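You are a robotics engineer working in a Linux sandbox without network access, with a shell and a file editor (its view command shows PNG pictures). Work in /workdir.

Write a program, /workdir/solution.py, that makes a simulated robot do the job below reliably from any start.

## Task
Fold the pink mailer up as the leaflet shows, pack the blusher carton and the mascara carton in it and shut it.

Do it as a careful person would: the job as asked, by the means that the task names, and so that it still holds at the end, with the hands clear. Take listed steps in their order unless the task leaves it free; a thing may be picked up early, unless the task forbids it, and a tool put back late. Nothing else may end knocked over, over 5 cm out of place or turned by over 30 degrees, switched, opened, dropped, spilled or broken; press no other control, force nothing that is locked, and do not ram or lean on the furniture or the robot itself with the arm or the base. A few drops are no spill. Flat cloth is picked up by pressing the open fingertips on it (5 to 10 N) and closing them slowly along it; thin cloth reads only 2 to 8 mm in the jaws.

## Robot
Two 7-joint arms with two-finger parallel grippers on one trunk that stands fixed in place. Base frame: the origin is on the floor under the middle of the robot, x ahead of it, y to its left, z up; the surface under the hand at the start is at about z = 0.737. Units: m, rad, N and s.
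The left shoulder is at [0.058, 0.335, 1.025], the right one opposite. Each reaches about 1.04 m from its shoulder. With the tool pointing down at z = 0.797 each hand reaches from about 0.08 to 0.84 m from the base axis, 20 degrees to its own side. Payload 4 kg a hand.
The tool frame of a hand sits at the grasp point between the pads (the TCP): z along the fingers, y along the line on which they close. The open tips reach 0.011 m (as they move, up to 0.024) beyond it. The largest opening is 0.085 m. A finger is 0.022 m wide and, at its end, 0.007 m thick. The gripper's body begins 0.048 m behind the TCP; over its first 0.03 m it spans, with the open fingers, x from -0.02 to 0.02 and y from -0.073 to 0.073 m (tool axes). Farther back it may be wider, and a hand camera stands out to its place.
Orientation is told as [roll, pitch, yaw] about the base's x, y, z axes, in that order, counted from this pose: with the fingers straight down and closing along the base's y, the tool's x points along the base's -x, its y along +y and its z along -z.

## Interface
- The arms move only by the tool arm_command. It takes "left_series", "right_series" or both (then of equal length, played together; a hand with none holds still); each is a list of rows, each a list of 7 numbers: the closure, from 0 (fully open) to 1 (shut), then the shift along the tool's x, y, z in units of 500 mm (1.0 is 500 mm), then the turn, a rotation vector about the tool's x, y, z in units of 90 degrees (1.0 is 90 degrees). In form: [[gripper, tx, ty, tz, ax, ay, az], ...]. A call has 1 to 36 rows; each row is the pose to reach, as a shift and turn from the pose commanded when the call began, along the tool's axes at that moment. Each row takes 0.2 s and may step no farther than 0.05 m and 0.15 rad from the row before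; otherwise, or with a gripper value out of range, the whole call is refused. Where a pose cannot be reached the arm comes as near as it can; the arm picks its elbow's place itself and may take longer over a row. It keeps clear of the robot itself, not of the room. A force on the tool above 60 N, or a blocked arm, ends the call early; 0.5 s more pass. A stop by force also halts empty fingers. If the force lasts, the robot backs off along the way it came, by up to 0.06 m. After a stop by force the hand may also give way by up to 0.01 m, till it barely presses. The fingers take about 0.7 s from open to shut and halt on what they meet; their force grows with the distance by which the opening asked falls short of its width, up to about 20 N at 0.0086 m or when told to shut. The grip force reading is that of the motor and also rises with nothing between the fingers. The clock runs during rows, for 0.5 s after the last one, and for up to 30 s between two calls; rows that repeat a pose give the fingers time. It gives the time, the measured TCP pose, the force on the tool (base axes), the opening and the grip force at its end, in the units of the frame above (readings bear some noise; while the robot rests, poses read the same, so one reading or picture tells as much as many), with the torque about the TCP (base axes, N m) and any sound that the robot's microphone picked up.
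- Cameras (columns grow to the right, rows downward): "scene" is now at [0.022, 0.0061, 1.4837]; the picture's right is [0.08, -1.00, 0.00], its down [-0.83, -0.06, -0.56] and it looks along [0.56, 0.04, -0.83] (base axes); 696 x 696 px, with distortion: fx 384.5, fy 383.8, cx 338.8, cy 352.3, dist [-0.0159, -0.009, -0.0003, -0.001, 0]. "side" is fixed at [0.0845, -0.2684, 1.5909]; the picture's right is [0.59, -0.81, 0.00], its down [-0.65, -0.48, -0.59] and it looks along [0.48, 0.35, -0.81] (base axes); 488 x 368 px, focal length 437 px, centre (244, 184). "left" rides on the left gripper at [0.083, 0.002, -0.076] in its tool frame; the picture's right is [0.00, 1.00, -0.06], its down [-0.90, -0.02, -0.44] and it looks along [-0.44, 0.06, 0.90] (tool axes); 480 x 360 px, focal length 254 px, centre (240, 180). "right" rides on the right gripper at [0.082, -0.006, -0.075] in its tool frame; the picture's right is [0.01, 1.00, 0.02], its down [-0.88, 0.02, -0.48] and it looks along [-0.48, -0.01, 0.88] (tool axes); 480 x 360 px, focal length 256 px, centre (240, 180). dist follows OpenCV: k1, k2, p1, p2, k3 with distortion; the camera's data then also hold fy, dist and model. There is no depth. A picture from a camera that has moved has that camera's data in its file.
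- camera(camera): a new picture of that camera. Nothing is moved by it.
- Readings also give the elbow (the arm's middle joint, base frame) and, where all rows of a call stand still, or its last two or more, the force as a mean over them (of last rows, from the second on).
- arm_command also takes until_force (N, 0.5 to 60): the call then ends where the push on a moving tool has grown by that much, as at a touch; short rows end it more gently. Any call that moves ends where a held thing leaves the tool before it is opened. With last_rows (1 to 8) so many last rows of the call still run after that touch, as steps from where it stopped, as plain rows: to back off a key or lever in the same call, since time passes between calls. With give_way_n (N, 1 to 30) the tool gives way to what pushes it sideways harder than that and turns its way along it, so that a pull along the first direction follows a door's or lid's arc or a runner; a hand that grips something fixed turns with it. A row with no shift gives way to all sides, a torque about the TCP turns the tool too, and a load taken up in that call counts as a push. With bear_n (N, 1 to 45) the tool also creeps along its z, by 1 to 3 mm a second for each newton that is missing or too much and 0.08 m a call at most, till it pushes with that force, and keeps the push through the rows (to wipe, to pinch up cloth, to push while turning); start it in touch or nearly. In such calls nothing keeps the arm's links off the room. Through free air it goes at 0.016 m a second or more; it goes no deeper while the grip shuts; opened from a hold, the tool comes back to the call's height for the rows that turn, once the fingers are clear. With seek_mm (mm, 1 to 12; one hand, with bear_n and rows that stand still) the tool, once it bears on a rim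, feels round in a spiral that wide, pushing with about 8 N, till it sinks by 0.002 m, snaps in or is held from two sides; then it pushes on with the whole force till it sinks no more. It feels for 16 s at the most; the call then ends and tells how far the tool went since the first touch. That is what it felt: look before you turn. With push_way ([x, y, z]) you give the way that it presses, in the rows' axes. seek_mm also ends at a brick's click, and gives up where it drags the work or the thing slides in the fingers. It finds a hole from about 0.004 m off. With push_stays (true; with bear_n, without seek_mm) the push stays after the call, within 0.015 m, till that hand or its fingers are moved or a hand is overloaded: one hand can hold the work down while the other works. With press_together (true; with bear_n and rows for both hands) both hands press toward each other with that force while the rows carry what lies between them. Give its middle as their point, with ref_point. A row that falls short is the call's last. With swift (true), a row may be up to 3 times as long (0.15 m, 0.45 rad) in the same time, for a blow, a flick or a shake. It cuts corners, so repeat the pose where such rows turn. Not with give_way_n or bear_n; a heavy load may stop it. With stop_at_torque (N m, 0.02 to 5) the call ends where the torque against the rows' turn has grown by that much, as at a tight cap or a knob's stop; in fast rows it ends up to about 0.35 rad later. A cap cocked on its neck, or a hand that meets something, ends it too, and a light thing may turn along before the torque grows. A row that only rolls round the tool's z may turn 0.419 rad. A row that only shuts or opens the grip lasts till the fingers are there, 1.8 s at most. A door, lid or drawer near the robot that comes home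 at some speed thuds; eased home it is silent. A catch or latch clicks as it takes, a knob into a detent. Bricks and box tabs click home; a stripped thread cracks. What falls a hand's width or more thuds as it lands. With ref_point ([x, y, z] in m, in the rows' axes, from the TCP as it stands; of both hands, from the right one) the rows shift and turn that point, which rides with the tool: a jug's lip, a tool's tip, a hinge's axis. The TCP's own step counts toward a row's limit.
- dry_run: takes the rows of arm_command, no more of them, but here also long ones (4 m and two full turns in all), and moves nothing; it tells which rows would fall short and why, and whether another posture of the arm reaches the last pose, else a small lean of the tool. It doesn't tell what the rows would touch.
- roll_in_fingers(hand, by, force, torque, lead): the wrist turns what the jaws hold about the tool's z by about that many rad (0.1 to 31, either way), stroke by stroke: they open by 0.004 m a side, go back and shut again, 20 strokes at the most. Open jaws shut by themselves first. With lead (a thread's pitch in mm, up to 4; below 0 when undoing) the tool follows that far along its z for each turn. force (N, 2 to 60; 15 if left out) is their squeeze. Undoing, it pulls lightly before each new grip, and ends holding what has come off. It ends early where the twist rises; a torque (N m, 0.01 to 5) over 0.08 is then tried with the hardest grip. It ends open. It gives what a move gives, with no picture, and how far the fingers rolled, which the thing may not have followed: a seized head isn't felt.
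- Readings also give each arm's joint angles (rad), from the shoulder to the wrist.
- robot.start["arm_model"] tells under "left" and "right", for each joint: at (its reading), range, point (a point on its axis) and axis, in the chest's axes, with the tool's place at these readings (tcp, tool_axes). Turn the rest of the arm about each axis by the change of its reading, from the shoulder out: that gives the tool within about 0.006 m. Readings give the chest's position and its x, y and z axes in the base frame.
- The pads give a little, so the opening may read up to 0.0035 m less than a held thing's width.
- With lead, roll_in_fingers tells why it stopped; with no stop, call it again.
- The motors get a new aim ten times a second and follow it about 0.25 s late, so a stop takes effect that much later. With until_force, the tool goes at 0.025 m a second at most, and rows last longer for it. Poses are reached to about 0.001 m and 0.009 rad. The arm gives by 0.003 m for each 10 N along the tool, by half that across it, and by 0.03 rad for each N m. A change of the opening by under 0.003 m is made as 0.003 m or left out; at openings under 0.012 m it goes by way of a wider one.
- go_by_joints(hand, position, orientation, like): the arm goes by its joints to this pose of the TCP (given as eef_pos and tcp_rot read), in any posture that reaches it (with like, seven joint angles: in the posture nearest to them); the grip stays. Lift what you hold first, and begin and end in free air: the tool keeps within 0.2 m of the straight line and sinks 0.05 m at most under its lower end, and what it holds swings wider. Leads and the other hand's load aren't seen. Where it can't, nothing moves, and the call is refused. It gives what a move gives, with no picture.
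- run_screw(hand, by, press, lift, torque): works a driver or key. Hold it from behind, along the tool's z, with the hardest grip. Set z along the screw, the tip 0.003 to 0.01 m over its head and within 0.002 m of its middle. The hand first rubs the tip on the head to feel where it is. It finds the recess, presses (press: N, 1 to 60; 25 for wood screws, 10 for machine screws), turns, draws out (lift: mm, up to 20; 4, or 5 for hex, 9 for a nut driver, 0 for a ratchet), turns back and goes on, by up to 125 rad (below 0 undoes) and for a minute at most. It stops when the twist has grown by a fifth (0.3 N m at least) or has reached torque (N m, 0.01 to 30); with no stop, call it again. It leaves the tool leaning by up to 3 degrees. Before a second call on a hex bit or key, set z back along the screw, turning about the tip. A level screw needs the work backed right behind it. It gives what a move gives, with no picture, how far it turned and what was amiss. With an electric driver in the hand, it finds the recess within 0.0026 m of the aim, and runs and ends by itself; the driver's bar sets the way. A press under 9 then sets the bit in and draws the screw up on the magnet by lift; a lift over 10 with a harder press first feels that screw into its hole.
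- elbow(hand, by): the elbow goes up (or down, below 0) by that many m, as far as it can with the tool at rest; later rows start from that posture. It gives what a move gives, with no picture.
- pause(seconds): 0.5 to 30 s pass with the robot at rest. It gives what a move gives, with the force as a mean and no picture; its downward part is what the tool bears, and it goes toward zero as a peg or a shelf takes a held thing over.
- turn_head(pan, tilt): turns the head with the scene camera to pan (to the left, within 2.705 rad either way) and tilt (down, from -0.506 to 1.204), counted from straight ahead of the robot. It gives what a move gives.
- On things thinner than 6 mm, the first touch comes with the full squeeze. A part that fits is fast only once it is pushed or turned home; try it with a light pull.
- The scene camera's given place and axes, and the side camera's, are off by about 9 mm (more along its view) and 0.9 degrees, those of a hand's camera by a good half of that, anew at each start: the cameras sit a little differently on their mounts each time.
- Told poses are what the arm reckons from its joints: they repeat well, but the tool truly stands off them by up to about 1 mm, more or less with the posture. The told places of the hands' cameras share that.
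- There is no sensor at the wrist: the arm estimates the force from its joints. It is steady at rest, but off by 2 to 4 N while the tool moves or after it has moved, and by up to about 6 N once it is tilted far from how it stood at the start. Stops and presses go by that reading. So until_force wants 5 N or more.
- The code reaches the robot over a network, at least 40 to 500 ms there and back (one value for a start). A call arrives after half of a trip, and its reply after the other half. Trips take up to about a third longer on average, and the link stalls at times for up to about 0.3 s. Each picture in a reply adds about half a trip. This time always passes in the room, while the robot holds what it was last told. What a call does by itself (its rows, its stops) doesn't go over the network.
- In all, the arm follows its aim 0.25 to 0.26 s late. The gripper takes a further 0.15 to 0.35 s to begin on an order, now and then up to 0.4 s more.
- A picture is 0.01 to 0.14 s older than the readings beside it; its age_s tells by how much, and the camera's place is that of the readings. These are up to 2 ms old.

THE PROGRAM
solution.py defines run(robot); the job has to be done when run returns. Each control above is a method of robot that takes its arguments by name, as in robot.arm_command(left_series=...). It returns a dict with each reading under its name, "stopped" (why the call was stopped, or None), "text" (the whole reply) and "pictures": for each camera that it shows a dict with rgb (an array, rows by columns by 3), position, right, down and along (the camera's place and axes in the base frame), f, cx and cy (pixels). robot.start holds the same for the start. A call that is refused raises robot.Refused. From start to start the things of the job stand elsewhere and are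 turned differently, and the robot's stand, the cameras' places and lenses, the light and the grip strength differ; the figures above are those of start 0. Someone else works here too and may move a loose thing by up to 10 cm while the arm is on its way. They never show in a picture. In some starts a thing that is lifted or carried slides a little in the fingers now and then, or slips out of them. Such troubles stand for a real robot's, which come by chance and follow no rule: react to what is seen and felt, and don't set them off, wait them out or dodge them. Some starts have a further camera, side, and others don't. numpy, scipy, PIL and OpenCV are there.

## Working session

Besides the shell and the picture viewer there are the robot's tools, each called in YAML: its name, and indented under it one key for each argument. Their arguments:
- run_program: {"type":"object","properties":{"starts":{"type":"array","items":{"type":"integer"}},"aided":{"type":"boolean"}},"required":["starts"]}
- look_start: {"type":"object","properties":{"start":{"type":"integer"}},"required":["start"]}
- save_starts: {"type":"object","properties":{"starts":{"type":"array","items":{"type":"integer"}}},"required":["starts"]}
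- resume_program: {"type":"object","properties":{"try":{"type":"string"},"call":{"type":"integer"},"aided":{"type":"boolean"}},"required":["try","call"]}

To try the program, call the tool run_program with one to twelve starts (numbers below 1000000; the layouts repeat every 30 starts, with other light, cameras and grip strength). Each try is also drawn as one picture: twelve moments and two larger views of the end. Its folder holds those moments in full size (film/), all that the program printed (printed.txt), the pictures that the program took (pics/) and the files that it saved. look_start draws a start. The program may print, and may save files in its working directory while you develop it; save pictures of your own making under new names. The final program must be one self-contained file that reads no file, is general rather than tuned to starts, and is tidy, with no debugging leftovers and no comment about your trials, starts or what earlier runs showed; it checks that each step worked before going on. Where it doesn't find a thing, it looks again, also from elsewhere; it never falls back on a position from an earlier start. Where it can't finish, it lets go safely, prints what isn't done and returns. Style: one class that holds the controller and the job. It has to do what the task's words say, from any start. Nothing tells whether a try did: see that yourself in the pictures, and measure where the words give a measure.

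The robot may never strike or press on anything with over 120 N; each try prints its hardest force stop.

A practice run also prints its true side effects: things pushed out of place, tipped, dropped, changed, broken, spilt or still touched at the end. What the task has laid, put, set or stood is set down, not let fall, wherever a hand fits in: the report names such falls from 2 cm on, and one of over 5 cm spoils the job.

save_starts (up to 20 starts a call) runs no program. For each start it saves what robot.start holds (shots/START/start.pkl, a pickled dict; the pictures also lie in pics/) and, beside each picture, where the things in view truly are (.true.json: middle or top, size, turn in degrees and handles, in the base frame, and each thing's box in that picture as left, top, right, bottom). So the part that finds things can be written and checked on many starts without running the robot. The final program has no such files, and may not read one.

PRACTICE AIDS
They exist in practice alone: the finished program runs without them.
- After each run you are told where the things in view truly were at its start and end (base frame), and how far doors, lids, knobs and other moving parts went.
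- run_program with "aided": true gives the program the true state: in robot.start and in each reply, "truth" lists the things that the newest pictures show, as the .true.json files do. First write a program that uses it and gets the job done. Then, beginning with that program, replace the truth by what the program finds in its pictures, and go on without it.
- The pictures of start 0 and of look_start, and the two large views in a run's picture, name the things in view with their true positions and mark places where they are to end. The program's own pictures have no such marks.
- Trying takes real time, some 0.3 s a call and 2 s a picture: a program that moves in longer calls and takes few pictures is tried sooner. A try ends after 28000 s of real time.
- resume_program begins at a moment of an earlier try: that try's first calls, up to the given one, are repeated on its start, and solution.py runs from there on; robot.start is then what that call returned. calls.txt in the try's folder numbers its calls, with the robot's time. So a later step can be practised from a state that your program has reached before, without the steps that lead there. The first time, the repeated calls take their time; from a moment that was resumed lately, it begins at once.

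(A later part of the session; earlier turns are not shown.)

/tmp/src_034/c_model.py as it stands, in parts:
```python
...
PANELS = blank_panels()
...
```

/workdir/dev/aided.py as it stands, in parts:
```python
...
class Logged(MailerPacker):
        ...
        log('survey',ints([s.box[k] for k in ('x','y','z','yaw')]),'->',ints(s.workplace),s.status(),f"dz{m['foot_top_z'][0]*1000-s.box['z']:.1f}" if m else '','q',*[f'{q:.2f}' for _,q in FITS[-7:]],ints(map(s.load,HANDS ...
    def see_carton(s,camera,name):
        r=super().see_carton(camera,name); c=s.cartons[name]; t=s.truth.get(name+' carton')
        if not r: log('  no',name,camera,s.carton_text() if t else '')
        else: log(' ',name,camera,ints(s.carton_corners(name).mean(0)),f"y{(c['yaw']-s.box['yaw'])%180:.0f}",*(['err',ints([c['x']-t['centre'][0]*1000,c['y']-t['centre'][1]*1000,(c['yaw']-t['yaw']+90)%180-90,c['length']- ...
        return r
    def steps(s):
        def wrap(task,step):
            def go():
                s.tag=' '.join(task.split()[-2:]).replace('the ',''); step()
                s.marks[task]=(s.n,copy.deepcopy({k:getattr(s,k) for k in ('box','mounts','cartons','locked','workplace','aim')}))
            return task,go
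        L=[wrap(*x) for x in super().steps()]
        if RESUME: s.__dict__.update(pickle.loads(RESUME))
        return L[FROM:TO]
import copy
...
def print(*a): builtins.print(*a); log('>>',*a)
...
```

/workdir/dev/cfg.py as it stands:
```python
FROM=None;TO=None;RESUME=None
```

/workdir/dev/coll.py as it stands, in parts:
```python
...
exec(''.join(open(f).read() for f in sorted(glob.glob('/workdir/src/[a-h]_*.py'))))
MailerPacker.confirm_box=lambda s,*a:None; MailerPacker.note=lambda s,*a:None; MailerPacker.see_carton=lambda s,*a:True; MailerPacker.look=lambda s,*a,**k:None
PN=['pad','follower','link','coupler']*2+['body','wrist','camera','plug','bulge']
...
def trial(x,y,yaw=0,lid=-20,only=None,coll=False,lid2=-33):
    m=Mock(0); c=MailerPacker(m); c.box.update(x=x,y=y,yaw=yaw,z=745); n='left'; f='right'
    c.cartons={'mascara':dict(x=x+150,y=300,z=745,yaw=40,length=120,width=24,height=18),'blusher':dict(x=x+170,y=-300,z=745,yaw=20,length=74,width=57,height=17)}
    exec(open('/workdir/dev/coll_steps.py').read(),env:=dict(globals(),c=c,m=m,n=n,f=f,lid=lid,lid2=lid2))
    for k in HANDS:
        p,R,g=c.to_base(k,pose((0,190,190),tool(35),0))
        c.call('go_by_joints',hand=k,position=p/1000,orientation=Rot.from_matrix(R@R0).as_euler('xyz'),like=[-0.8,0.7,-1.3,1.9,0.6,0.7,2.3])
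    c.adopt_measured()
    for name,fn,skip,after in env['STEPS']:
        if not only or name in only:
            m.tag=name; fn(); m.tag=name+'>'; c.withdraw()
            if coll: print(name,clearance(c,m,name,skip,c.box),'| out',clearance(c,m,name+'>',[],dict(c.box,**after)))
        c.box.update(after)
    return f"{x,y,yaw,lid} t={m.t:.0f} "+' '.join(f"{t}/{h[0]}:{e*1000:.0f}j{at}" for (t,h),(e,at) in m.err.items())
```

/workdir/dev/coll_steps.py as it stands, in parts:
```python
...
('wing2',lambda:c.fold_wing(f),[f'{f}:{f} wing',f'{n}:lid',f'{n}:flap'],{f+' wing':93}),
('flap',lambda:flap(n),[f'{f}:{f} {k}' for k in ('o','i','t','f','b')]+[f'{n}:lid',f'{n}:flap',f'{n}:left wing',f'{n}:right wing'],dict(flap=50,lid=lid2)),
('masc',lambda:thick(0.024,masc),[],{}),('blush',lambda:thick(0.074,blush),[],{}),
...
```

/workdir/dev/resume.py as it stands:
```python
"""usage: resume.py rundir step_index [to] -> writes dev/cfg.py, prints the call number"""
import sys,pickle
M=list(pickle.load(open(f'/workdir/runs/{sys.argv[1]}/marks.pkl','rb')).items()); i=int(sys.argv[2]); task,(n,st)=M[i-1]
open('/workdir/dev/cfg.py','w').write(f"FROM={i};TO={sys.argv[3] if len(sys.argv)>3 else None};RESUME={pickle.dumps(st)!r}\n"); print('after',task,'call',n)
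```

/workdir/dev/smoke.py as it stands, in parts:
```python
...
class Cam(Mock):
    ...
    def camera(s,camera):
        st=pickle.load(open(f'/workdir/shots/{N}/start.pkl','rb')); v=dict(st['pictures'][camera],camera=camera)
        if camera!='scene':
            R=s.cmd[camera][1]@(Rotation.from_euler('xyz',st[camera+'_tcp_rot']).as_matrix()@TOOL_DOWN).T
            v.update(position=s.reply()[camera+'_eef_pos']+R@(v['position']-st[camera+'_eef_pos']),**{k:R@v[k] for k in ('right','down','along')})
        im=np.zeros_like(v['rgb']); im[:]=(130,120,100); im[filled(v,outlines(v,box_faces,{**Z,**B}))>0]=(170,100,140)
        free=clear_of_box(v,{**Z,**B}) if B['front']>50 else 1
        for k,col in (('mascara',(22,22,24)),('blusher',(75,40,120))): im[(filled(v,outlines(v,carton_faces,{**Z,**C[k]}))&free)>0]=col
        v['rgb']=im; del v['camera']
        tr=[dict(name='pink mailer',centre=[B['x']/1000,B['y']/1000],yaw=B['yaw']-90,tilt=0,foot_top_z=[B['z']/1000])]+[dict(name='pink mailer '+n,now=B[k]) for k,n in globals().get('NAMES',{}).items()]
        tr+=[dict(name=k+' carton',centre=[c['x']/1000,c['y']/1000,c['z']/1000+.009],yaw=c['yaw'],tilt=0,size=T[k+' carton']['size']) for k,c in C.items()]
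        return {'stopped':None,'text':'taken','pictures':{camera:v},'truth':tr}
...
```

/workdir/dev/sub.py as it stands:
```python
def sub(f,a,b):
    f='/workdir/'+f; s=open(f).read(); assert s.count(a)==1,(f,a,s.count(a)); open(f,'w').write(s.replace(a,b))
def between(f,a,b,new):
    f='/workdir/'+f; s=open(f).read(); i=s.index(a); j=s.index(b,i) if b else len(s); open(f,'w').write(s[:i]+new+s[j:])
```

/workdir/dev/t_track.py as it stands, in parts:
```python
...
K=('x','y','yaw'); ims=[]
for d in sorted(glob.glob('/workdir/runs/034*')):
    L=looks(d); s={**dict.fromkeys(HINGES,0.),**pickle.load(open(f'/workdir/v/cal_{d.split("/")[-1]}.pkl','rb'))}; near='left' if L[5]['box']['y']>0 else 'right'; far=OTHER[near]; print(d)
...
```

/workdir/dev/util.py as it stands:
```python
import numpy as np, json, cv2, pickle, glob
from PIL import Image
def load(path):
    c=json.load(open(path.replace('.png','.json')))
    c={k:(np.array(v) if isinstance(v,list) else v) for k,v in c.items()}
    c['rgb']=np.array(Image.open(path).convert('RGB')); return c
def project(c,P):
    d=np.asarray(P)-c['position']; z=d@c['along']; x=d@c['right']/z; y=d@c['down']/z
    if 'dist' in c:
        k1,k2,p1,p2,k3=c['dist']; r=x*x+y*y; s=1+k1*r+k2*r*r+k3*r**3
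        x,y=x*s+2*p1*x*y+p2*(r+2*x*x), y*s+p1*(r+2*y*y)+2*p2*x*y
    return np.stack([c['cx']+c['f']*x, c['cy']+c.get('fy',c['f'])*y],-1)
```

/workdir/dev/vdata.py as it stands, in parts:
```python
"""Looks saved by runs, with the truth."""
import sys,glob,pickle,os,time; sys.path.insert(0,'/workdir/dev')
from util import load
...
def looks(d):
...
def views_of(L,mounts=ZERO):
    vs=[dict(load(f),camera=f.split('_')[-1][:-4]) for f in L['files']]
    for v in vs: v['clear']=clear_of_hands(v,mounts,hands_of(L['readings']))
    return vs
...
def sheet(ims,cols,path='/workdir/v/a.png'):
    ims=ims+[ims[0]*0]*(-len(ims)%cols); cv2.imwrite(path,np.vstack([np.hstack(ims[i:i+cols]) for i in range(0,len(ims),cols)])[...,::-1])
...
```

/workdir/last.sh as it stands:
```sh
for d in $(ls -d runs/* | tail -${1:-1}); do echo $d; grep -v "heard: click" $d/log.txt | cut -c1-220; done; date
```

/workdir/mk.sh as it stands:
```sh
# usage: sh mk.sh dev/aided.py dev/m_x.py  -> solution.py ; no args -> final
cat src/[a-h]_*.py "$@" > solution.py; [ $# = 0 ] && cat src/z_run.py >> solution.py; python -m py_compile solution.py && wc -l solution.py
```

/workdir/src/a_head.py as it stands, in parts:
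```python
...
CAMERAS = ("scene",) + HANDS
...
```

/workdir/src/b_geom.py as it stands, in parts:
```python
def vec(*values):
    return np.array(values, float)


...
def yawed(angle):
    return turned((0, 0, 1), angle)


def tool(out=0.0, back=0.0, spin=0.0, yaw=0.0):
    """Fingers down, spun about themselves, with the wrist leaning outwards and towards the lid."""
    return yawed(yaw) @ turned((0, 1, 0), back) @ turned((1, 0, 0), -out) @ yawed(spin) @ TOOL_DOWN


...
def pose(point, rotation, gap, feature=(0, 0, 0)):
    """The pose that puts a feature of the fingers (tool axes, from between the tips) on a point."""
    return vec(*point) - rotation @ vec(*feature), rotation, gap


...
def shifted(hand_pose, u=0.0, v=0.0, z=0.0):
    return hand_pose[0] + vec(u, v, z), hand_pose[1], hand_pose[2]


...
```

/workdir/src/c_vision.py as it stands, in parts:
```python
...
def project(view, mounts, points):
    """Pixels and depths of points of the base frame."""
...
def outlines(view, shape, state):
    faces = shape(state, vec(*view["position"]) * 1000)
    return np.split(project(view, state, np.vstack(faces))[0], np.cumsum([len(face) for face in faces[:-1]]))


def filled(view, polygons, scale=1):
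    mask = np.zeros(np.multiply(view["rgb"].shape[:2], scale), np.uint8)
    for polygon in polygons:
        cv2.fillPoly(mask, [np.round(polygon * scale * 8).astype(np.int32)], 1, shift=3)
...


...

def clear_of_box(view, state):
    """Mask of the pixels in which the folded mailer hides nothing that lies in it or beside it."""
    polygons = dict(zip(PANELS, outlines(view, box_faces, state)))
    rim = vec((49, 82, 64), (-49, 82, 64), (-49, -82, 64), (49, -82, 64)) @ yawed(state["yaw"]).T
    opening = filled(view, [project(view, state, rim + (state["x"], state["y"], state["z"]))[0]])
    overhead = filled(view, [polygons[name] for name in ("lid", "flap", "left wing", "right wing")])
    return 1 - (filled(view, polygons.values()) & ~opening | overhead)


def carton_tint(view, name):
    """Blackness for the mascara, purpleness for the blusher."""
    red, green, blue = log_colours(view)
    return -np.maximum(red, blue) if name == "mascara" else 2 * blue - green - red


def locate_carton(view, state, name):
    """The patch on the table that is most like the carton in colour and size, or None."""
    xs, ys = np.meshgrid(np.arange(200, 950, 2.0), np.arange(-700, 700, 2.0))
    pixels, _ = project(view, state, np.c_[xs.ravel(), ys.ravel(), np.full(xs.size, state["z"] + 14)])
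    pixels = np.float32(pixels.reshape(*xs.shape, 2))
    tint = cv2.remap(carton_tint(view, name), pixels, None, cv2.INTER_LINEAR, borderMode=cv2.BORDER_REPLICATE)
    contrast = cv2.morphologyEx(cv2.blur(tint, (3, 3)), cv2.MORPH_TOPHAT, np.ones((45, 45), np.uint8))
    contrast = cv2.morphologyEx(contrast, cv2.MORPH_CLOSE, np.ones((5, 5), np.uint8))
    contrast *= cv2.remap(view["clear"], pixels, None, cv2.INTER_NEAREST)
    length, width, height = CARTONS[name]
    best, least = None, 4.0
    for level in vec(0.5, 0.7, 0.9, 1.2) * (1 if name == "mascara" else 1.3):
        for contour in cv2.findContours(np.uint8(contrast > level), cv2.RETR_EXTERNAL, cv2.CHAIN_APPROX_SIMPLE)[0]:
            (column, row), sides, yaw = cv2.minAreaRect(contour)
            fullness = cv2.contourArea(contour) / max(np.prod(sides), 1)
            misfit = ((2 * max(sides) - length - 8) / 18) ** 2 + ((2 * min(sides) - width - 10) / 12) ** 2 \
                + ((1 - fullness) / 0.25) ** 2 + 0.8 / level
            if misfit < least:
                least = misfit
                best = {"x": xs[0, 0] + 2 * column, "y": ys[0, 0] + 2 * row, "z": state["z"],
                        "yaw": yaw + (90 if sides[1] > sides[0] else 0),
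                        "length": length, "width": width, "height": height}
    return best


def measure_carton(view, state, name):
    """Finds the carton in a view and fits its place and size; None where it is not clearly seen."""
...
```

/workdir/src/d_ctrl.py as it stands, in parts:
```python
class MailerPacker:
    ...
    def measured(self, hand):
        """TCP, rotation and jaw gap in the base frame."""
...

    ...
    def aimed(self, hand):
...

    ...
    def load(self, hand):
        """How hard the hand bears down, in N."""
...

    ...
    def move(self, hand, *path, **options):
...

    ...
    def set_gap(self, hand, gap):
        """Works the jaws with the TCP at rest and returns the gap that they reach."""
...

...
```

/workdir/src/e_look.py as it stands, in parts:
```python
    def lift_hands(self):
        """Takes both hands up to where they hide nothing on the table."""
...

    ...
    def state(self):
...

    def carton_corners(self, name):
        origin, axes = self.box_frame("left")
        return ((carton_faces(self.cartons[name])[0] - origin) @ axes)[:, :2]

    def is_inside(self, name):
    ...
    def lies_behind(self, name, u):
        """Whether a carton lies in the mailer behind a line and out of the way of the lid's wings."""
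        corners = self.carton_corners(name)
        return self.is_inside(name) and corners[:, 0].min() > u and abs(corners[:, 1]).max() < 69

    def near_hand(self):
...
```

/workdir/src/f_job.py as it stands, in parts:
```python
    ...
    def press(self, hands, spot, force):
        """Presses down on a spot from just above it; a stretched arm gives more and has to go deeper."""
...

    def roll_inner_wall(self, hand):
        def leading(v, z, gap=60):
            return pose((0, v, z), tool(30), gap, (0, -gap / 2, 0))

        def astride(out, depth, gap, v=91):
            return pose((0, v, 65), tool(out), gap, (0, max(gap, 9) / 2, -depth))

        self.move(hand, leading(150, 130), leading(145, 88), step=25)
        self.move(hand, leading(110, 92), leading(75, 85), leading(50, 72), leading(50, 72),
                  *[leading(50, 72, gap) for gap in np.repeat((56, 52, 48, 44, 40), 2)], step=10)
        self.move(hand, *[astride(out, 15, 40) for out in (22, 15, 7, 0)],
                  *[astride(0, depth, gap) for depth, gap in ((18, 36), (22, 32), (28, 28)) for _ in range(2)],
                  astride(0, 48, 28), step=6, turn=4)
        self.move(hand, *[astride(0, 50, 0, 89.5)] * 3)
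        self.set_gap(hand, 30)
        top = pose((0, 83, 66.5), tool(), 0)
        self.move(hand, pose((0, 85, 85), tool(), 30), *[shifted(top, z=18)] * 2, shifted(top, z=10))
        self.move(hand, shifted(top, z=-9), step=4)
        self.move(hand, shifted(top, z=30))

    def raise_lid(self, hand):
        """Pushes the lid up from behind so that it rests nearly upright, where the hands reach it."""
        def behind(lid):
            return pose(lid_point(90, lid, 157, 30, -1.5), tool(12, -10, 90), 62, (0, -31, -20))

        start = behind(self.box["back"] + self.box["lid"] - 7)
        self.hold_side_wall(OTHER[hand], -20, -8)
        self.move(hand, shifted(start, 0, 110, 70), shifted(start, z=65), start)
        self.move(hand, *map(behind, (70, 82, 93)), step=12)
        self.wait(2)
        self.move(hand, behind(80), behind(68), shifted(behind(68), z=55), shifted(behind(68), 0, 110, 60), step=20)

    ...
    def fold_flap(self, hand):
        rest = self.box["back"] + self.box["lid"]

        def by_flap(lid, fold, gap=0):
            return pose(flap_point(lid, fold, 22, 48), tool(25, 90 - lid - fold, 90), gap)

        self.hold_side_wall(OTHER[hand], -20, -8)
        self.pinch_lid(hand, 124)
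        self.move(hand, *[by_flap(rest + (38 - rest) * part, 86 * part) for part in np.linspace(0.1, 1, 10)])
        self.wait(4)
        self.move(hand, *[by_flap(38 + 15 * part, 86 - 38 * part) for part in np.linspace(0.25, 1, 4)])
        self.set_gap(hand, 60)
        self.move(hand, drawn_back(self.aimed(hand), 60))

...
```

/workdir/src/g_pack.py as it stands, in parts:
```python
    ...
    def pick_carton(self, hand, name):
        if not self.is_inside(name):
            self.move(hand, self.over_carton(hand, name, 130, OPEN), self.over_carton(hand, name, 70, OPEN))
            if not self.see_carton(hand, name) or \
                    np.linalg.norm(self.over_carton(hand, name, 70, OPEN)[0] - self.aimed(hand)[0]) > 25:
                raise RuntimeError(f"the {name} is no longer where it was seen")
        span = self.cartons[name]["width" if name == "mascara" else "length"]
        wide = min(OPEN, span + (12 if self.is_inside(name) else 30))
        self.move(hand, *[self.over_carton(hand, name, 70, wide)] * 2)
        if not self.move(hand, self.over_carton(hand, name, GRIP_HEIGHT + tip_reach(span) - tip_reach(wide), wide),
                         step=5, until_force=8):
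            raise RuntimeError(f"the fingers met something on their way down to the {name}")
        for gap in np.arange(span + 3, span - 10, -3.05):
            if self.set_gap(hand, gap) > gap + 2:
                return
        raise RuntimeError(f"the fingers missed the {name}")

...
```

```bash
cd /workdir && sh last.sh 3
```

```text
runs/036_start13
survey [393 -60 739 -18] -> [390 -35]  |off [0 -1 -0] dz-0.1 q 0.98 0.97 0.98 0.97 0.99 0.97 0.99 [23 30]
#26 t32 mailer  |off [0 0 0] moved [1 -3 -2] q0.99 cf 0.99/0 0.99/0
#45 t91 back wall B=86 LID=-28 lBE=-24 rBE=-24 |off [0 -1 -0] moved [-1 -0 -0] q0.99 cf 0.99/0
#55 t104 front wall  |off [-0 0 0] moved [-2 -1 -0] q0.98 cf 0.99/0
#72 t155 front wall F=91 lFE=-25 rFE=-25 |off [-1 0 0] moved [4 1 -2] q0.95 F~86 cf 0.98/0
#90 t193 left ears F=84 B=79 lFE=84 lBE=86 |off [-1 0 0] moved [-0 -0 -0] q0.89 cf 0.92/1
#108 t231 right ears rFE=86 rBE=85 |off [-1 0 0] moved [0 -0 0] q0.95 cf 0.94/1
#143 t306 side wall F=88 B=87 lO=39 lT=53 lI=48 |off [-1 -1 1] moved [2 1 -0] q0.93 cf 0.91/1
>> Setback: the fold did not take.
#159 t338 side wall lFE=89 lBE=89 lO=90 lT=94 lI=85 |off [-0 -1 0] moved [-0 1 0] q0.96 cf 0.90/1
#186 t397 side wall rO=49 rT=58 rI=51 |off [-1 -0 -0] moved [0 0 -0] q0.95 rT~66 rI~42 cf 0.94/2
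>> Setback: the fold did not take.
#204 t442 side wall  |off [-1 0 -0] moved [1 -0 -0] q0.92 rT~69 cf 0.91/2
>> Setback: the fold did not take.
#222 t486 side wall  |off [-1 1 -0] moved [0 -0 0] q0.93 rT~72 rI~36 cf 0.92/1
>> Setback: the fold did not take.
#240 t531 side wall lT=91 lI=88 |off [-1 0 0] moved [1 2 0] q0.93 rT~72 rI~36 cf 0.92/1
>> Setback: the fold did not take.
>> Stopped: the fold did not take. Not done: lock the right side wall, fold the left wing, fold the right wing, fold the flap, pack the mascara, pack the blusher, shut the lid.
 mascara[155 341 9]y86t0 blusher[220 -217 9]y-92t0 clicks 1
runs/036_start2
survey [542 98 735 -31] -> [510 35]  |off [1 -0 -0] dz0.0 q 0.98 0.98 0.97 0.97 0.99 0.98 0.98 [22 22]
#27 t52 mailer  |off [0 -0 -0] moved [12 21 -12] q0.99 cf 0.99/0 0.98/0
#38 t67 back wall  |off [-0 -0 -0] moved [6 8 -5] q0.99 cf 0.99/0
#49 t82 back wall  |off [0 0 -0] moved [4 4 -3] q0.99 cf 0.99/1
#69 t143 back wall B=88 LID=-27 lBE=-28 rBE=-28 |off [0 -0 0] moved [-0 1 0] q0.96 cf 0.99/0
#80 t158 front wall  |off [0 0 -0] moved [-9 2 -1] q0.95 cf 0.99/1
#98 t211 front wall F=88 B=83 lFE=-13 rFE=-13 |off [0 -1 -1] moved [4 -1 2] q0.92 cf 0.99/1
#117 t251 left ears F=82 B=80 lFE=83 lBE=87 |off [-0 0 -1] moved [0 0 -0] q0.92 F~90 cf 0.92/1
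#136 t294 right ears rFE=85 rBE=84 |off [-0 0 -1] moved [-0 0 -0] q0.95 F~90 cf 0.90/1
   ! 162 ['stopped in row 22 (left hand): the held thing left the tool; the commanded pose is now the measured one']
#173 t374 side wall F=86 B=88 lFE=89 lBE=89 lO=90 lT=93 lI=86 |off [-1 -0 -0] moved [2 0 -0] q0.93 lFE~85 cf 0.93/2
   ! 190 ['stopped in row 8 (right hand): the held thing left the tool; the commanded pose is now the measured one']
#201 t438 side wall rFE=89 rBE=89 rO=90 rT=94 rI=85 |off [-0 -0 -0] moved [2 -1 0] q0.90 rBE~85 cf 0.88/2
#215 t469 left wing F=89 LID=-11 |off [-1 -0 0] moved [-1 3 0] q0.94 cf 0.88/1
#230 t500 left wing lW=94 |off [-0 -1 -0] moved [1 -1 0] q0.94 cf 0.99/1
#245 t530 right wing rW=92 |off [-1 -1 -0] moved [3 -0 0] q0.93 cf 0.99/1
#264 t567 flap LID=-20 T=42 |off [-1 -0 -0] moved [0 2 -0] q0.95 cf 0.99/2 0.97/2
  mascara scene [219 269] y73 err [-1 0 -1 -2 -2] 
  mascara left [145 229] y72 err [0 -0 -0 -0 -1] 
#272 t580 mascara  |off [-1 -1 -0] moved [0 0 0] q0.96 cf
>> Setback: the mascara is no longer where it was seen.
  mascara scene [144 229] y72 err [-1 -0 -0 -2 -2] 
  mascara left [145 231] y73 err [0 2 -0 -2 -1] 
  mascara left [1 -0] y90 err [0 2 0 -3 -1] 
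  no mascara left  mascara[31 -2 12]y90t0 blusher[147 -314 9]y-110t0
#299 t636 mascara  |off [-1 -1 -0] moved [5 0 0] q0.97 cf 0.99/1
>> Setback: the mascara is not in sight.
  mascara scene [33 -3] y89 err [2 1 -0 -2 -1] 
  no mascara left  mascara[31 -2 12]y90t0 blusher[147 -314 9]y-110t0
#308 t650 mascara  |off [-1 -1 -0] moved [-0 -0 0] q0.95 cf
>> Setback: the mascara is not in sight.
  mascara scene [33 -3] y89 err [2 0 -0 -2 -1] 
  no mascara left  mascara[31 -2 12]y90t0 blusher[147 -314 9]y-110t0
#317 t666 mascara  |off [-0 -1 -0] moved [-0 0 -0] q0.94 cf
>> Setback: the mascara is not in sight.
>> Stopped: the mascara is not in sight. Not done: pack the mascara, pack the blusher, shut the lid.
 mascara[31 -2 12]y90t0 blusher[147 -314 9]y-110t0 clicks 2
runs/036_start8
survey [330 -46 735 3] -> [330 -35]  |off [1 -0 0] dz1.0 q 0.97 0.96 0.98 0.97 0.99 0.96 0.99 [21 24]
#26 t30 mailer  |off [1 -1 -0] moved [-0 -0 0] q0.99 cf 0.99/1 0.99/1
#45 t87 back wall B=89 LID=-28 lBE=-31 rBE=-31 |off [1 -0 0] moved [-2 -1 -0] q0.98 cf 0.99/0
#55 t101 front wall  |off [1 -1 0] moved [-2 -0 -0] q0.94 B~84 cf 0.99/1
#73 t151 front wall F=90 B=85 lFE=-22 rFE=-22 |off [0 -0 -0] moved [2 1 -2] q0.95 cf 0.99/0
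#91 t188 left ears F=83 B=80 lFE=85 lBE=85 |off [0 -1 -0] moved [-0 0 -0] q0.91 F~90 cf 0.89/1
#109 t224 right ears rFE=87 rBE=85 |off [0 -1 -0] moved [0 0 0] q0.94 F~90 cf 0.89/0
#144 t295 side wall F=87 B=88 lFE=89 lBE=89 lO=90 lT=94 lI=85 |off [0 -1 0] moved [1 1 -0] q0.91 lFE~85 cf 0.90/1
#171 t351 side wall rBE=89 rO=90 rT=94 rI=85 |off [0 -0 0] moved [-0 0 -0] q0.87 rBE~84 cf 0.86/1
#185 t378 left wing LID=-11 |off [1 -0 -0] moved [1 3 -0] q0.91 cf 0.82/1
#200 t406 left wing lW=91 |off [0 -0 -0] moved [1 0 -0] q0.90 cf 0.93/0
#215 t434 right wing rW=93 |off [0 -1 0] moved [2 -1 -0] q0.92 cf 0.93/0
#234 t468 flap LID=-20 T=42 |off [-0 -1 1] moved [0 1 -0] q0.92 cf 0.83/1 0.86/2
  mascara scene [45 362] y36 err [-0 1 -0 -2 -1] 
  mascara left [47 362] y36 err [1 1 -0 -2 -0] 
  mascara left [0 -0] y90 err [-1 1 -0 -2 -1] 
  no mascara left  mascara[31 -1 13]y89t0 blusher[116 -337 9]y-73t0
#261 t514 mascara  |off [0 -0 0] moved [4 -0 0] q0.94 cf 0.99/0
>> Setback: the mascara is not in sight.
  mascara scene [32 -1] y90 err [1 0 1 -1 1] 
  mascara right [-209 -76] y93 err [-244 -60 4 -0 -0] 
  no mascara right  mascara[31 -1 13]y89t0 blusher[116 -337 9]y-73t0
#272 t528 mascara  |off [-0 -0 1] moved [0 -0 -0] q0.93 cf
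>> Setback: the mascara is no longer where it was seen.
  mascara scene [32 -1] y91 err [1 0 2 -1 1] 
  mascara right [-209 -74] y93 err [-245 -58 4 0 -0] 
  no mascara right  mascara[31 -1 13]y89t0 blusher[116 -337 9]y-73t0
#283 t542 mascara  |off [-0 -0 1] moved [0 -0 0] q0.93 cf
>> Setback: the mascara is no longer where it was seen.
  mascara scene [32 -1] y91 err [1 0 1 -1 1] 
  mascara right [-209 -74] y93 err [-244 -58 4 -0 -0] 
  no mascara right  mascara[31 -1 13]y89t0 blusher[116 -337 9]y-73t0
#294 t558 mascara  |off [-0 -0 1] moved [-0 -0 0] q0.93 cf
>> Setback: the mascara is no longer where it was seen.
>> Stopped: the mascara is no longer where it was seen. Not done: pack the mascara, pack the blusher, shut the lid.
 mascara[31 -1 13]y89t0 blusher[116 -337 9]y-73t0 clicks 2
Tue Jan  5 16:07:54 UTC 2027
```

```bash
cd /workdir && awk '{n=substr($1,2)+0} (n>=131&&n<=140)||(n>=149&&n<=156)' runs/036_start13/trace.txt | sed 's/ side wall//; s/ R\[[^]]*\] g[^ ]* f\[[^]]*\]//' | cut -c1-150; echo; awk '{n=substr($1,2)+0} (n>=174&&n<=183)||(n>=193&&n<=201)' runs/036_start13/trace.txt | sed 's/ side wall//; s/ L\[[^]]*\] g[^ ]* f\[[^]]*\]//' | cut -c1-150; echo; awk '{n=substr($1,2)+0} (n>=132&&n<=141)' runs/036_start8/trace.txt | sed 's/ side wall//; s/ R\[[^]]*\] g[^ ]* f\[[^]]*\]//' | cut -c1-150; ls runs/036_start8/pics | tail -42 | head -12 | tr '\n' ' '
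```

```text
#131 t283 L[-23 119 141] g28.1/0 f[1 -2 0] B=87 lFE=84 lT=44 lI=24 |off [0 -1 0]
#132 t286 L[2 172 73] g60.4/0 f[1 -1 3] lBE=86 lO=41 |off [0 -1 0]
#133 t291 L[2 70 61] g39.6/2 f[2 2 -2] lFE=90 lBE=90 lO=90 lT=58 lI=30 |off [0 -1 0]
#134 t295 L[3 77 17] g28.1/0 f[-0 -2 1] lT=98 lI=63 |off [0 -1 0]
#135 t297 L[2 81 18] g20.0/21 f[-0 -7 3] lT=83 lI=85 |off [0 0 0]
#136 t299 L[3 85 16] g30.4/0 f[2 -0 1] lT=78 lI=91 |off [0 0 0]
#137 t301 L[2 84 76] g0.0/16 f[1 1 2] lFE=84 lBE=86 lO=34 lT=60 lI=56 |off [0 0 0]
#138 t302 L[3 82 65] g0.0/16 f[1 2 16] lO=29 lT=65 lI=62 |off [0 0 0]
#139 t304 L[2 83 96] g0.0/16 f[1 -0 0] lO=39 lT=53 lI=48 |off [0 0 0]
#140 t306 L[1 190 190] g0.0/17 f[2 -0 1]  |off [0 0 0]
#149 t321 L[2 69 61] g41.3/1 f[1 2 -1] lFE=90 lBE=90 lO=90 lI=43 |off [-1 -1 1]
#150 t326 L[3 78 17] g29.1/0 f[1 -1 2] lT=84 lI=76 |off [-1 -1 1]
#151 t327 L[2 85 17] g10.0/20 f[-1 -1 6] lT=69 lI=110 |off [-0 -0 1]
#152 t330 L[2 86 16] g30.0/0 f[-1 -1 2] lT=77 lI=102 |off [-0 -0 1]
#153 t332 L[2 84 76] g0.0/18 f[1 0 2]  |off [-0 -0 1]
#154 t333 L[2 82 65] g0.0/12 f[-3 1 18] lT=94 lI=85 |off [-0 -0 1]
#155 t334 L[2 84 96] g0.0/18 f[0 -1 -0]  |off [-0 -0 1]
#156 t338 L[2 190 190] g0.0/18 f[2 -0 1]  |off [-0 -0 1]

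#174 t373 R[-1 171 73] g60.0/0 f[1 -1 1] rFE=86 rO=49 |off [1 2 0]
#175 t378 R[-1 69 61] g40.0/2 f[1 1 -0] rFE=90 rO=90 rT=72 |off [1 1 0] tilt1
#176 t383 R[-0 77 17] g28.1/1 f[0 -2 3] rT=98 rI=62 |off [-0 1 0]
#177 t384 R[-0 81 17] g20.4/22 f[-3 -6 4] rT=83 rI=84 |off [-0 -1 0]
#178 t386 R[-1 85 15] g30.0/0 f[-0 0 3] rT=77 rI=93 |off [-0 -1 -1]
#179 t388 R[-1 83 77] g0.0/18 f[-0 -0 2] rFE=86 rBE=86 rO=51 rT=58 rI=51 |off [-0 -1 -1]
#180 t390 R[-0 83 66] g0.0/12 f[-3 2 21] rI=60 |off [-0 -1 -1]
#181 t391 R[-0 83 97] g0.0/18 f[0 -1 -0] rI=51 |off [-0 0 -1]
#182 t394 R[-0 83 96] g0.0/17 f[0 -1 -0]  |off [-0 0 -1]
#183 t397 R[-0 191 190] g0.0/18 f[-0 -1 2]  |off [-0 0 -1]
#193 t414 R[-0 72 63] g45.6/4 f[1 6 5] rFE=90 rBE=90 rO=90 rI=40 |off [0 3 -0]
#194 t419 R[0 77 25] g62.0/2 f[1 -1 7] rT=85 rI=67 |off [0 4 -0]
#195 t420 R[0 82 22] g59.2/1 f[1 -5 6] rI=75 |off [0 2 -0]
#196 t432 R[0 83 22] g58.0/1 f[-0 -3 5]  |off [0 2 -0]
#197 t434 R[-1 83 77] g0.0/19 f[1 -2 1] rFE=86 rBE=85 rO=52 rT=58 rI=51 |off [-1 -0 -0]
#198 t436 R[0 82 66] g0.0/12 f[-4 1 20] rI=60 |off [-1 -0 -0]
#199 t436 R[-1 83 97] g0.0/18 f[0 -1 1] rI=51 |off [-1 -0 -0]
#200 t439 R[-1 83 96] g0.0/18 f[0 -1 1]  |off [-1 -0 -0]
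#201 t442 R[-0 190 190] g0.0/18 f[0 -2 0]  |off [-1 -0 -0]

#132 t273 L[-24 119 140] g28.3/0 f[0 2 -3] lFE=85 lT=56 lI=10 |off [2 -1 -0]
#133 t275 L[0 172 72] g60.9/0 f[1 1 -2] lBE=86 lO=49 |off [2 -1 -0]
#134 t280 L[0 70 60] g39.9/2 f[-2 5 -3] lFE=90 lBE=90 lO=90 lT=74 lI=13 |off [2 -1 -0]
#135 t284 L[1 78 17] g27.9/0 f[-0 -0 -1] lT=98 lI=62 |off [2 -1 -0]
#136 t286 L[1 85 17] g9.2/37 f[-1 1 6] lT=70 lI=110 |off [1 0 -0]
#137 t288 L[1 87 15] g30.0/0 f[0 0 -2] lT=79 lI=100 |off [1 0 -0]
#138 t290 L[1 84 75] g0.0/30 f[1 0 -0]  |off [1 0 -0]
#139 t292 L[0 83 66] g0.0/27 f[-3 3 16] lT=94 lI=85 |off [1 0 -0]
#140 t293 L[0 84 95] g0.0/30 f[0 0 -3]  |off [1 0 -0]
#141 t295 L[0 191 190] g0.0/30 f[-2 2 -2]  |off [1 0 -0]
289_scene.json 289_scene.png 290_left.json 290_left.png 291_right.json 291_right.png 293_scene.json 293_scene.png 296_right.json 296_right.png 298_right.json 298_right.png 
```

```bash
cd /workdir && python - <<'E'
import sys; sys.path.insert(0,'dev')
from sub import *
between('src/f_job.py','    def roll_inner_wall','    def raise_lid','''    def roll_inner_wall(self, hand):
        """Rolls the inner wall down over the ears, squeezes it home and presses its tab into the base."""
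        def pushing(v, z, out):
            return pose((0, v, z), tool(out), 42, (0, 21, 0))

        def astride(out, depth, gap):
            return pose((0, 91, 65), tool(out), gap, (0, gap / 2, -depth))

        def squeezing(out, width, gap=0):
            return pose((0, 90 - width / 2, 50), tool(out), gap, (0, 0, -37))

        self.move(hand, pushing(185, 90, 45), pushing(175, 36, 45), step=25)
        self.move(hand, pushing(135, 37, 45), pushing(110, 46, 45), pushing(96, 50, 40), pushing(89, 51, 30), step=9)
        self.move(hand, *[astride(out, 15, 40) for out in (22, 15, 7, 0)],
                  *[astride(0, depth, gap) for depth, gap in ((18, 36), (22, 32), (28, 29)) for _ in range(2)],
                  astride(0, 50, 29), step=6, turn=4)
        for _ in range(3):
            # Rocking the jaws outwards as they close lifts the tab over the base, on which it would jam.
            self.move(hand, *[squeezing(0, 30, 34)] * 3, squeezing(-9, 33, 34), *[squeezing(-9, 27)] * 4,
                      squeezing(0, 10), squeezing(4, 5), *[squeezing(0, 10)] * 2, turn=2.5)
            if self.measured(hand)[2] < 12.5:
                break
        self.set_gap(hand, 30)
        top = pose((0, 83, 66.5), tool(), 0)
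        self.move(hand, pose((0, 85, 85), tool(), 30), *[shifted(top, z=18)] * 2, shifted(top, z=10))
        self.press([hand], top, 22)
        self.move(hand, shifted(top, z=30))

''')
between('src/c_vision.py','def clear_of_box','def carton_tint','''def clear_of_box(view, state, inside):
    """Mask of the pixels that show the inside of the open mailer, or of those that show the table round it."""
    polygons = dict(zip(PANELS, outlines(view, box_faces, state)))
    if not inside:
        return 1 - filled(view, polygons.values())
    rim = vec((49, 82, 64), (-49, 82, 64), (-49, -82, 64), (49, -82, 64)) @ yawed(state["yaw"]).T
    opening = filled(view, [project(view, state, rim + (state["x"], state["y"], state["z"]))[0]])
    return opening & ~filled(view, [polygons[name] for name in ("flap", "left wing", "right wing")])


''')
between('src/e_look.py','    def see_carton','    def carton_corners','''    def see_carton(self, name, cameras, inside=False):
        floor = {**self.state(), "z": self.box["z"] + 3 * inside}
        for camera in cameras:
            view = self.view(camera)
            view["clear"] &= clear_of_box(view, self.state(), inside)
            self.cartons[name] = measure_carton(view, floor, name)
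            if self.cartons[name]:
                return True
        return False

    def look_into_box(self, hand, name):
        above = pose((0, 0, 140), tool(), 60)
        if self.aimed(hand)[0][1] > 80:
            self.move(hand, shifted(above, -35, 170, 45), shifted(above, -35, 0, 35))
        self.move(hand, above)
        return self.see_carton(name, (hand, "scene"), inside=True)

    def find_carton(self, name):
        """Looks for a carton, after a setback also in the mailer, and returns the hand that is nearer to it."""
        if self.tries and self.look_into_box(self.near_hand(), name):
            return self.near_hand()
        self.lift_hands()
        if not self.see_carton(name, CAMERAS if self.tries < 2 else CAMERAS[::-1]):
            raise RuntimeError(f"the {name} is not in sight")
        return "left" if self.cartons[name]["y"] > self.box["y"] else "right"

''')
sub('src/e_look.py','''        corners = self.carton_corners(name)
        return self.is_inside(name) and corners''','''        if self.cartons[name] is None:
            return False
        corners = self.carton_corners(name)
        return self.is_inside(name) and corners''')
sub('src/g_pack.py','self.see_carton(hand, name)','self.see_carton(name, [hand])')
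sub('src/c_vision.py','np.arange(200, 950, 2.0)','np.arange(state["x"] - 130, 950, 2.0)')
sub('dev/aided.py','''    def see_carton(s,camera,name):
        r=super().see_carton(camera,name);''','''    def see_carton(s,name,*a,**k):
        r=super().see_carton(name,*a,**k); camera=s.hist[-1]['camera'];''')
sub('dev/aided.py','''pickle.loads(RESUME))
''','''pickle.loads(RESUME)); exec(globals().get('PRE',''))
''')
sub('dev/smoke.py',"clear_of_box(v,{**Z,**B}) if","clear_of_box(v,{**Z,**B},0)|clear_of_box(v,{**Z,**B},1) if")
sub('dev/coll.py','lambda s,*a:True','lambda s,*a,**k:True')
sub('dev/coll_steps.py','dict(flap=50,lid=lid2)','dict(flap=44,lid=lid2)')
E
sh mk.sh dev/aided.py dev/cfg.py && python dev/smoke.py 2 | tail -3; cd dev; python - <<'E'
from coll import *
print(trial(430,30,0,-28,only=['side1','masc','blush','insp','tuck'],coll=True,lid2=-19))
for a in ((392,35,5),(392,-35,-5),(392,35,-5),(550,35,5),(550,-35,5)): print(trial(*a,-28,lid2=-19))
E
cd ..; python dev/resume.py 036_start13 6; echo "PRE=\"s.adopt_measured(); s.look({'right outer':50,'right top':58,'right inner':50})\"" >> dev/cfg.py; sh mk.sh dev/aided.py dev/cfg.py; sed -n '184,188p' runs/036_start13/calls.txt | cut -c1-100
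```

```text
1280 solution.py
 mascara[33 0 12]y90t0 blusher[-11 0 12]y90t0 clicks 2
The mailer is folded, packed and shut.
robot time 573
side1 maxu=102 maxv=335 | out maxu=62 maxv=229
masc maxu=208 maxv=335 
     l.coupler/left wing:5@[6, 0, 38] 
     l.camera/right wing:1@[0, 0, 33] 
     l.coupler/lid:-0@[0, 0, 10] 
     l.coupler/front:2@[0, 0, 10] 
     l.coupler/back:2@[0, 0, 10] 
     l.follower/front:3@[0, 0, 10] 
     l.follower/back:4@[0, 0, 16] 
     l.follower/lid:4@[0, 0, 16] 
     l.coupler/flap:-0@[0, 0, 106] 
     l.link/front:3@[-28, 0, 7] 
     l.coupler/right wing:5@[6, 0, 38] 
     l.wrist/flap:5@[11, 0, 7] 
     l.plug/flap:-1@[4, 0, 65] | out maxu=37 maxv=196
blush maxu=244 maxv=390 | out maxu=37 maxv=196
insp maxu=37 maxv=207 | out maxu=37 maxv=196
tuck maxu=161 maxv=254 
     l.pad/front:5@[-15, -8, 77] | out maxu=25 maxv=218
(430, 30, 0, -28) t=175 
(392, 35, 5, -28) t=593 
(392, -35, -5, -28) t=592 
(392, 35, -5, -28) t=593 
(550, 35, 5, -28) t=595 
(550, -35, 5, -28) t=595 
after lock the left side wall call 159
1281 solution.py
184 397.2 s camera
185 397.4 s camera
186 397.6 s camera
187 400.8 s arm_command
188 401.0 s camera
```

```bash
cd /workdir && python - <<'E'
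import sys; sys.path.insert(0,'dev')
from sub import *
sub('src/f_job.py','(38 - rest) * part, 86 * part','(26 - rest) * part, 88 * part')
sub('src/f_job.py','by_flap(38 + 15 * part, 86 - 38 * part)','by_flap(26 + 30 * part, 88 - 42 * part)')
E
sh mk.sh dev/aided.py dev/cfg.py
```

```text
1281 solution.py
```

resume_program:
  try: "036_start13"
  call: 186
  aided: true

```text
start 13: the program ran to its end; ended at 637 s after 144 calls; force stops 0; side effects: none; picture: runs/037_start13/film.png
truly, at the start (base frame, m): pink mailer middle [0.393, -0.061, 0.741], turned -108.0 degrees; blusher carton middle [0.636, -0.257, 0.748], turned -94.0 degrees; pink mailer inside top [0.397, -0.062, 0.742], turned -108.0 degrees; mascara carton middle [0.591, 0.303, 0.748], turned 84.0 degrees; pink mailer right lid wing middle [0.518, -0.206, 0.741], turned to 0.0 degrees (shut 90.0, open 0.0); pink mailer left inner wall middle [0.451, 0.119, 0.741], turned to -0.0 degrees (shut 90.0, open 0.0); pink mailer left wall top middle [0.441, 0.087, 0.741], turned to -0.0 degrees (shut 90.0, open 0.0); pink mailer right back ear middle [0.437, -0.188, 0.741], turned to 0.0 degrees (shut 90.0, open 0.0); pink mailer left outer wall middle [0.43, 0.054, 0.741], turned to -0.0 degrees (shut 90.0, open 0.0); pink mailer left back ear middle [0.504, 0.017, 0.741], turned to 0.0 degrees (shut 90.0, open 0.0); pink mailer tuck flap middle [0.623, -0.135, 0.741], turned to -0.0 degrees (shut 90.0, open 0.0); pink mailer lid middle [0.549, -0.111, 0.741], turned to -0.0 degrees (shut 90.0, open 0.0); pink mailer right inner wall middle [0.335, -0.24, 0.741], turned to -0.0 degrees (shut 90.0, open 0.0); pink mailer left lid wing middle [0.58, -0.016, 0.741],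 turned to 0.0 degrees (shut 90.0, open 0.0); pink mailer right wall top middle [0.345, -0.208, 0.741], turned to -0.0 degrees (shut 90.0, open 0.0); pink mailer left front ear middle [0.348, 0.067, 0.741], turned to -0.0 degrees (shut 90.0, open 0.0)
truly, at the end (base frame, m): pink mailer middle [0.426, -0.031, 0.741], turned -93.0 degrees; blusher carton middle [0.636, -0.257, 0.748], turned -94.0 degrees; pink mailer inside top [0.43, -0.031, 0.742], turned -93.0 degrees; mascara carton middle [0.426, -0.031, 0.751], turned 87.0 degrees; pink mailer right lid wing middle [0.483, -0.109, 0.858], turned to 94.4 degrees (shut 90.0, open 0.0); pink mailer left lid wing middle [0.49, 0.042, 0.858], turned to 91.7 degrees (shut 90.0, open 0.0); pink mailer right wall top middle [0.421, -0.116, 0.804], turned to 93.3 degrees (shut 90.0, open 0.0); pink mailer left wall top middle [0.43, 0.054, 0.804], turned to 91.3 degrees (shut 90.0, open 0.0); pink mailer right outer wall middle [0.421, -0.119, 0.773], turned to 89.6 degrees (shut 90.0, open 0.0); pink mailer left outer wall middle [0.43, 0.058, 0.773], turned to 89.6 degrees (shut 90.0, open 0.0); pink mailer right inner wall middle [0.422, -0.112, 0.773], turned to 86.1 degrees (shut 90.0, open 0.0); pink mailer left inner wall middle [0.43, 0.051, 0.773], turned to 88.1 degrees (shut 90.0, open 0.0); pink mailer right back ear middle [0.451, -0.117, 0.771], turned to 89.4 degrees (shut 90.0, open 0.0); pink mailer right front ear middle [0.392, -0.114, 0.771], turned to 89.4 degrees (shut 90.0, open 0.0); pink mailer left back ear middle [0.459, 0.053, 0.771], turned to 89.4 degrees (shut 90.0, open 0.0); pink mailer left front ear middle [0.401, 0.056, 0.771], turned to 89.4 degrees (shut 90.0, open 0.0)
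truly, parts that move: pink mailer right lid wing turns from 90 (shut) to 0 (open) degrees: 0 at the start, -0.8 to 163.3 on the way, 94.4 at the end; pink mailer left inner wall turns from 90 (shut) to 0 (open) degrees: -0 at the start, -0 to 109.7 on the way, 88.1 at the end; pink mailer left wall top turns from 90 (shut) to 0 (open) degrees: -0 at the start, -0 to 98 on the way, 91.3 at the end; pink mailer right back ear turns from 90 (shut) to 0 (open) degrees: 0 at the start, -45.4 to 149.6 on the way, 89.4 at the end; pink mailer left outer wall turns from 90 (shut) to 0 (open) degrees: -0 at the start, -0 to 90.4 on the way, 89.6 at the end; pink mailer left back ear turns from 90 (shut) to 0 (open) degrees: 0 at the start, -45.4 to 151.6 on the way, 89.4 at the end; pink mailer tuck flap turns from 90 (shut) to 0 (open) degrees: -0 at the start, -0 to 86.6 on the way, 45.7 at the end; pink mailer lid turns from 90 (shut) to 0 (open) degrees: -0 at the start, -61.2 to 5.9 on the way, -32.9 at the end
Setback: the mascara does not lie in its place.
Setback: the mascara is not in sight.
Setback: the mascara is not in sight.
Setback: the mascara is not in sight.
Stopped: the mascara is not in sight. Not done: pack the mascara, pack the blusher, shut the lid.
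```

```bash
cd /workdir && sh last.sh 1; head -22 runs/037*/trace.txt | tail -16 | sed 's/ side wall//; s/ L\[[^]]*\] g[^ ]* f\[[^]]*\]//' | cut -c1-150
```

```text
runs/037_start13
#3 t398  lFE=89 lBE=89 lO=90 lT=93 lI=86 rFE=86 rBE=85 rO=49 rT=58 rI=51 |off [-0 -0 -0] moved [0 0 -0] q0.95 cf
#22 t436 side wall F=89 B=89 LID=-29 rFE=89 rBE=89 rO=90 rT=94 rI=85 |off [-1 0 -0] moved [0 0 -0] q0.95 rFE~85 cf 0.91/1
#36 t463 left wing LID=-11 |off [-1 -1 0] moved [0 2 0] q0.95 cf 0.86/1
#51 t494 left wing lW=92 |off [-1 -1 0] moved [2 -0 0] q0.96 cf 0.99/0
#66 t524 right wing rW=94 |off [-1 -1 -1] moved [0 0 -0] q0.95 cf 0.98/1
#85 t560 flap LID=-33 T=46 |off [-1 -1 -0] moved [0 -0 -0] q0.95 cf 0.98/1 0.99/1
  mascara scene [148 341] y87 err [0 -0 -0 -2 -2] 
  mascara left [147 342] y87 err [-0 1 -0 -1 -1] 
  no mascara scene  mascara[0 0 12]y90t0 blusher[222 -215 9]y-91t0
#107 t598 mascara  |off [-1 -0 -0] moved [-0 -0 -0] q0.95 cf 0.99/1
>> Setback: the mascara does not lie in its place.
  no mascara scene  mascara[0 0 12]y90t0 blusher[222 -215 9]y-91t0
  no mascara right  mascara[0 0 12]y90t0 blusher[222 -215 9]y-91t0
#119 t610 mascara  |off [-1 -0 -0] moved [0 0 0] q0.95 cf
>> Setback: the mascara is not in sight.
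  no mascara scene  mascara[0 0 12]y90t0 blusher[222 -215 9]y-91t0
  no mascara scene  mascara[0 0 12]y90t0 blusher[222 -215 9]y-91t0
#131 t622 mascara  |off [-1 -1 -0] moved [0 0 0] q0.95 cf
>> Setback: the mascara is not in sight.
  no mascara scene  mascara[0 0 12]y90t0 blusher[222 -215 9]y-91t0
  no mascara scene  mascara[0 0 12]y90t0 blusher[222 -215 9]y-91t0
#143 t634 mascara  |off [-1 -1 -0] moved [0 0 -0] q0.95 cf
>> Setback: the mascara is not in sight.
>> Stopped: the mascara is not in sight. Not done: pack the mascara, pack the blusher, shut the lid.
 mascara[0 0 12]y90t0 blusher[222 -215 9]y-91t0 clicks 1
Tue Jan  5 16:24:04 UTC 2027
#11 t417 R[-1 76 15] g29.6/0 f[1 -3 2] rT=83 rI=76 |off [-0 1 -0]
#12 t422 R[-0 85 14] g9.2/22 f[1 -1 4] rT=73 rI=107 |off [-0 1 -0]
#13 t425 R[-1 85 14] g30.4/0 f[-0 -3 0] rT=78 rI=101 |off [-0 1 -0]
#14 t427 R[-1 82 77] g0.0/16 f[-1 -1 -0]  |off [-0 1 -0]
#15 t428 R[-1 81 65] g0.0/12 f[-3 -0 17] rT=94 rI=85 |off [-0 1 -0]
#16 t429 R[-1 81 65] g0.0/12 f[-4 1 24]  |off [-0 1 -0]
#17 t430 R[-1 82 96] g0.0/16 f[0 -1 -0]  |off [-0 1 -0]
#18 t433 R[-1 82 97] g0.0/16 f[0 -1 -0]  |off [-0 1 -0]
#19 t436 R[-0 190 190] g0.0/16 f[1 -1 1]  |off [-0 1 -0]
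#23 t439 left wing R[-21 85 87] g36.4/0 f[0 0 0]  |off [-1 0 -0]
#25 t441 left wing R[-21 84 42] g36.4/0 f[-0 -2 2]  |off [-1 0 -0]
#26 t443 left wing R[-21 84 41] g9.6/22 f[-0 -2 2]  |off [-1 1 -0]
#27 t444 left wing R[-20 84 41] g9.6/22 f[-1 -1 12]  |off [-1 1 -0]
#28 t448 left wing R[-20 84 41] g9.6/22 f[-2 -1 12]  |off [-1 1 1]
#29 t451 left wing R[-20 84 40] g9.6/22 f[-3 -1 11] LID=1 |off [-2 1 1]
#30 t454 left wing R[-20 84 40] g9.6/22 f[-1 -2 9]  |off [-2 1 1]
```

```bash
cd /workdir && cat > /tmp/t.py <<'E'
import sys; sys.path.insert(0,'/workdir/dev')
from vdata import *
ims=[]
for d,ns in (('037_start13',range(99,112)),('036_start2',range(280,296)),('036_start8',range(255,258))):
  d='/workdir/runs/'+d; M=list(pickle.load(open(d+'/marks.pkl','rb')).values())[-1][1]['mounts']
  for l in looks(d):
    if l['n'] in ns and len(l['files'])<3:
        s={**M,**l['box']}
        for v in views_of(l,M):
            if v['camera']=='scene' and len(l['files'])==1: continue
            v['clear']&=clear_of_box(v,s,True); im=(255*(v['rgb']/255)**0.6).astype(np.uint8)
            t=carton_tint(v,'mascara'); t=np.repeat(np.uint8(np.clip((t+5.2)*100,0,255))[...,None],3,2)
            cv2.drawContours(im,cv2.findContours(v['clear'],cv2.RETR_LIST,cv2.CHAIN_APPROX_NONE)[0],-1,(0,255,0),1)
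            c=project(v,s,vec((s['x'],s['y'],s['z']+30)))[0][0].astype(int); h=50 if v['camera']=='scene' else 150
            c=np.clip(c,h,np.array(im.shape[1::-1])-h)
            ims+=[cv2.resize(a[c[1]-h:c[1]+h,c[0]-h:c[0]+h],(300,300)) for a in (im,t)]
sheet(ims,4)
E
python /tmp/t.py
```

```text
Traceback (most recent call last):
  File "/tmp/t.py", line 6, in <module>
    for l in looks(d):
             ~~~~~^^^
  File "/workdir/dev/vdata.py", line 19, in looks
    f=files.pop(0); assert r['camera'] in f,(f,r['camera'])
                           ^^^^^^^^^^^^^^^^
AssertionError: ('/workdir/runs/037_start13/pics/220_right.png', 'scene')
```

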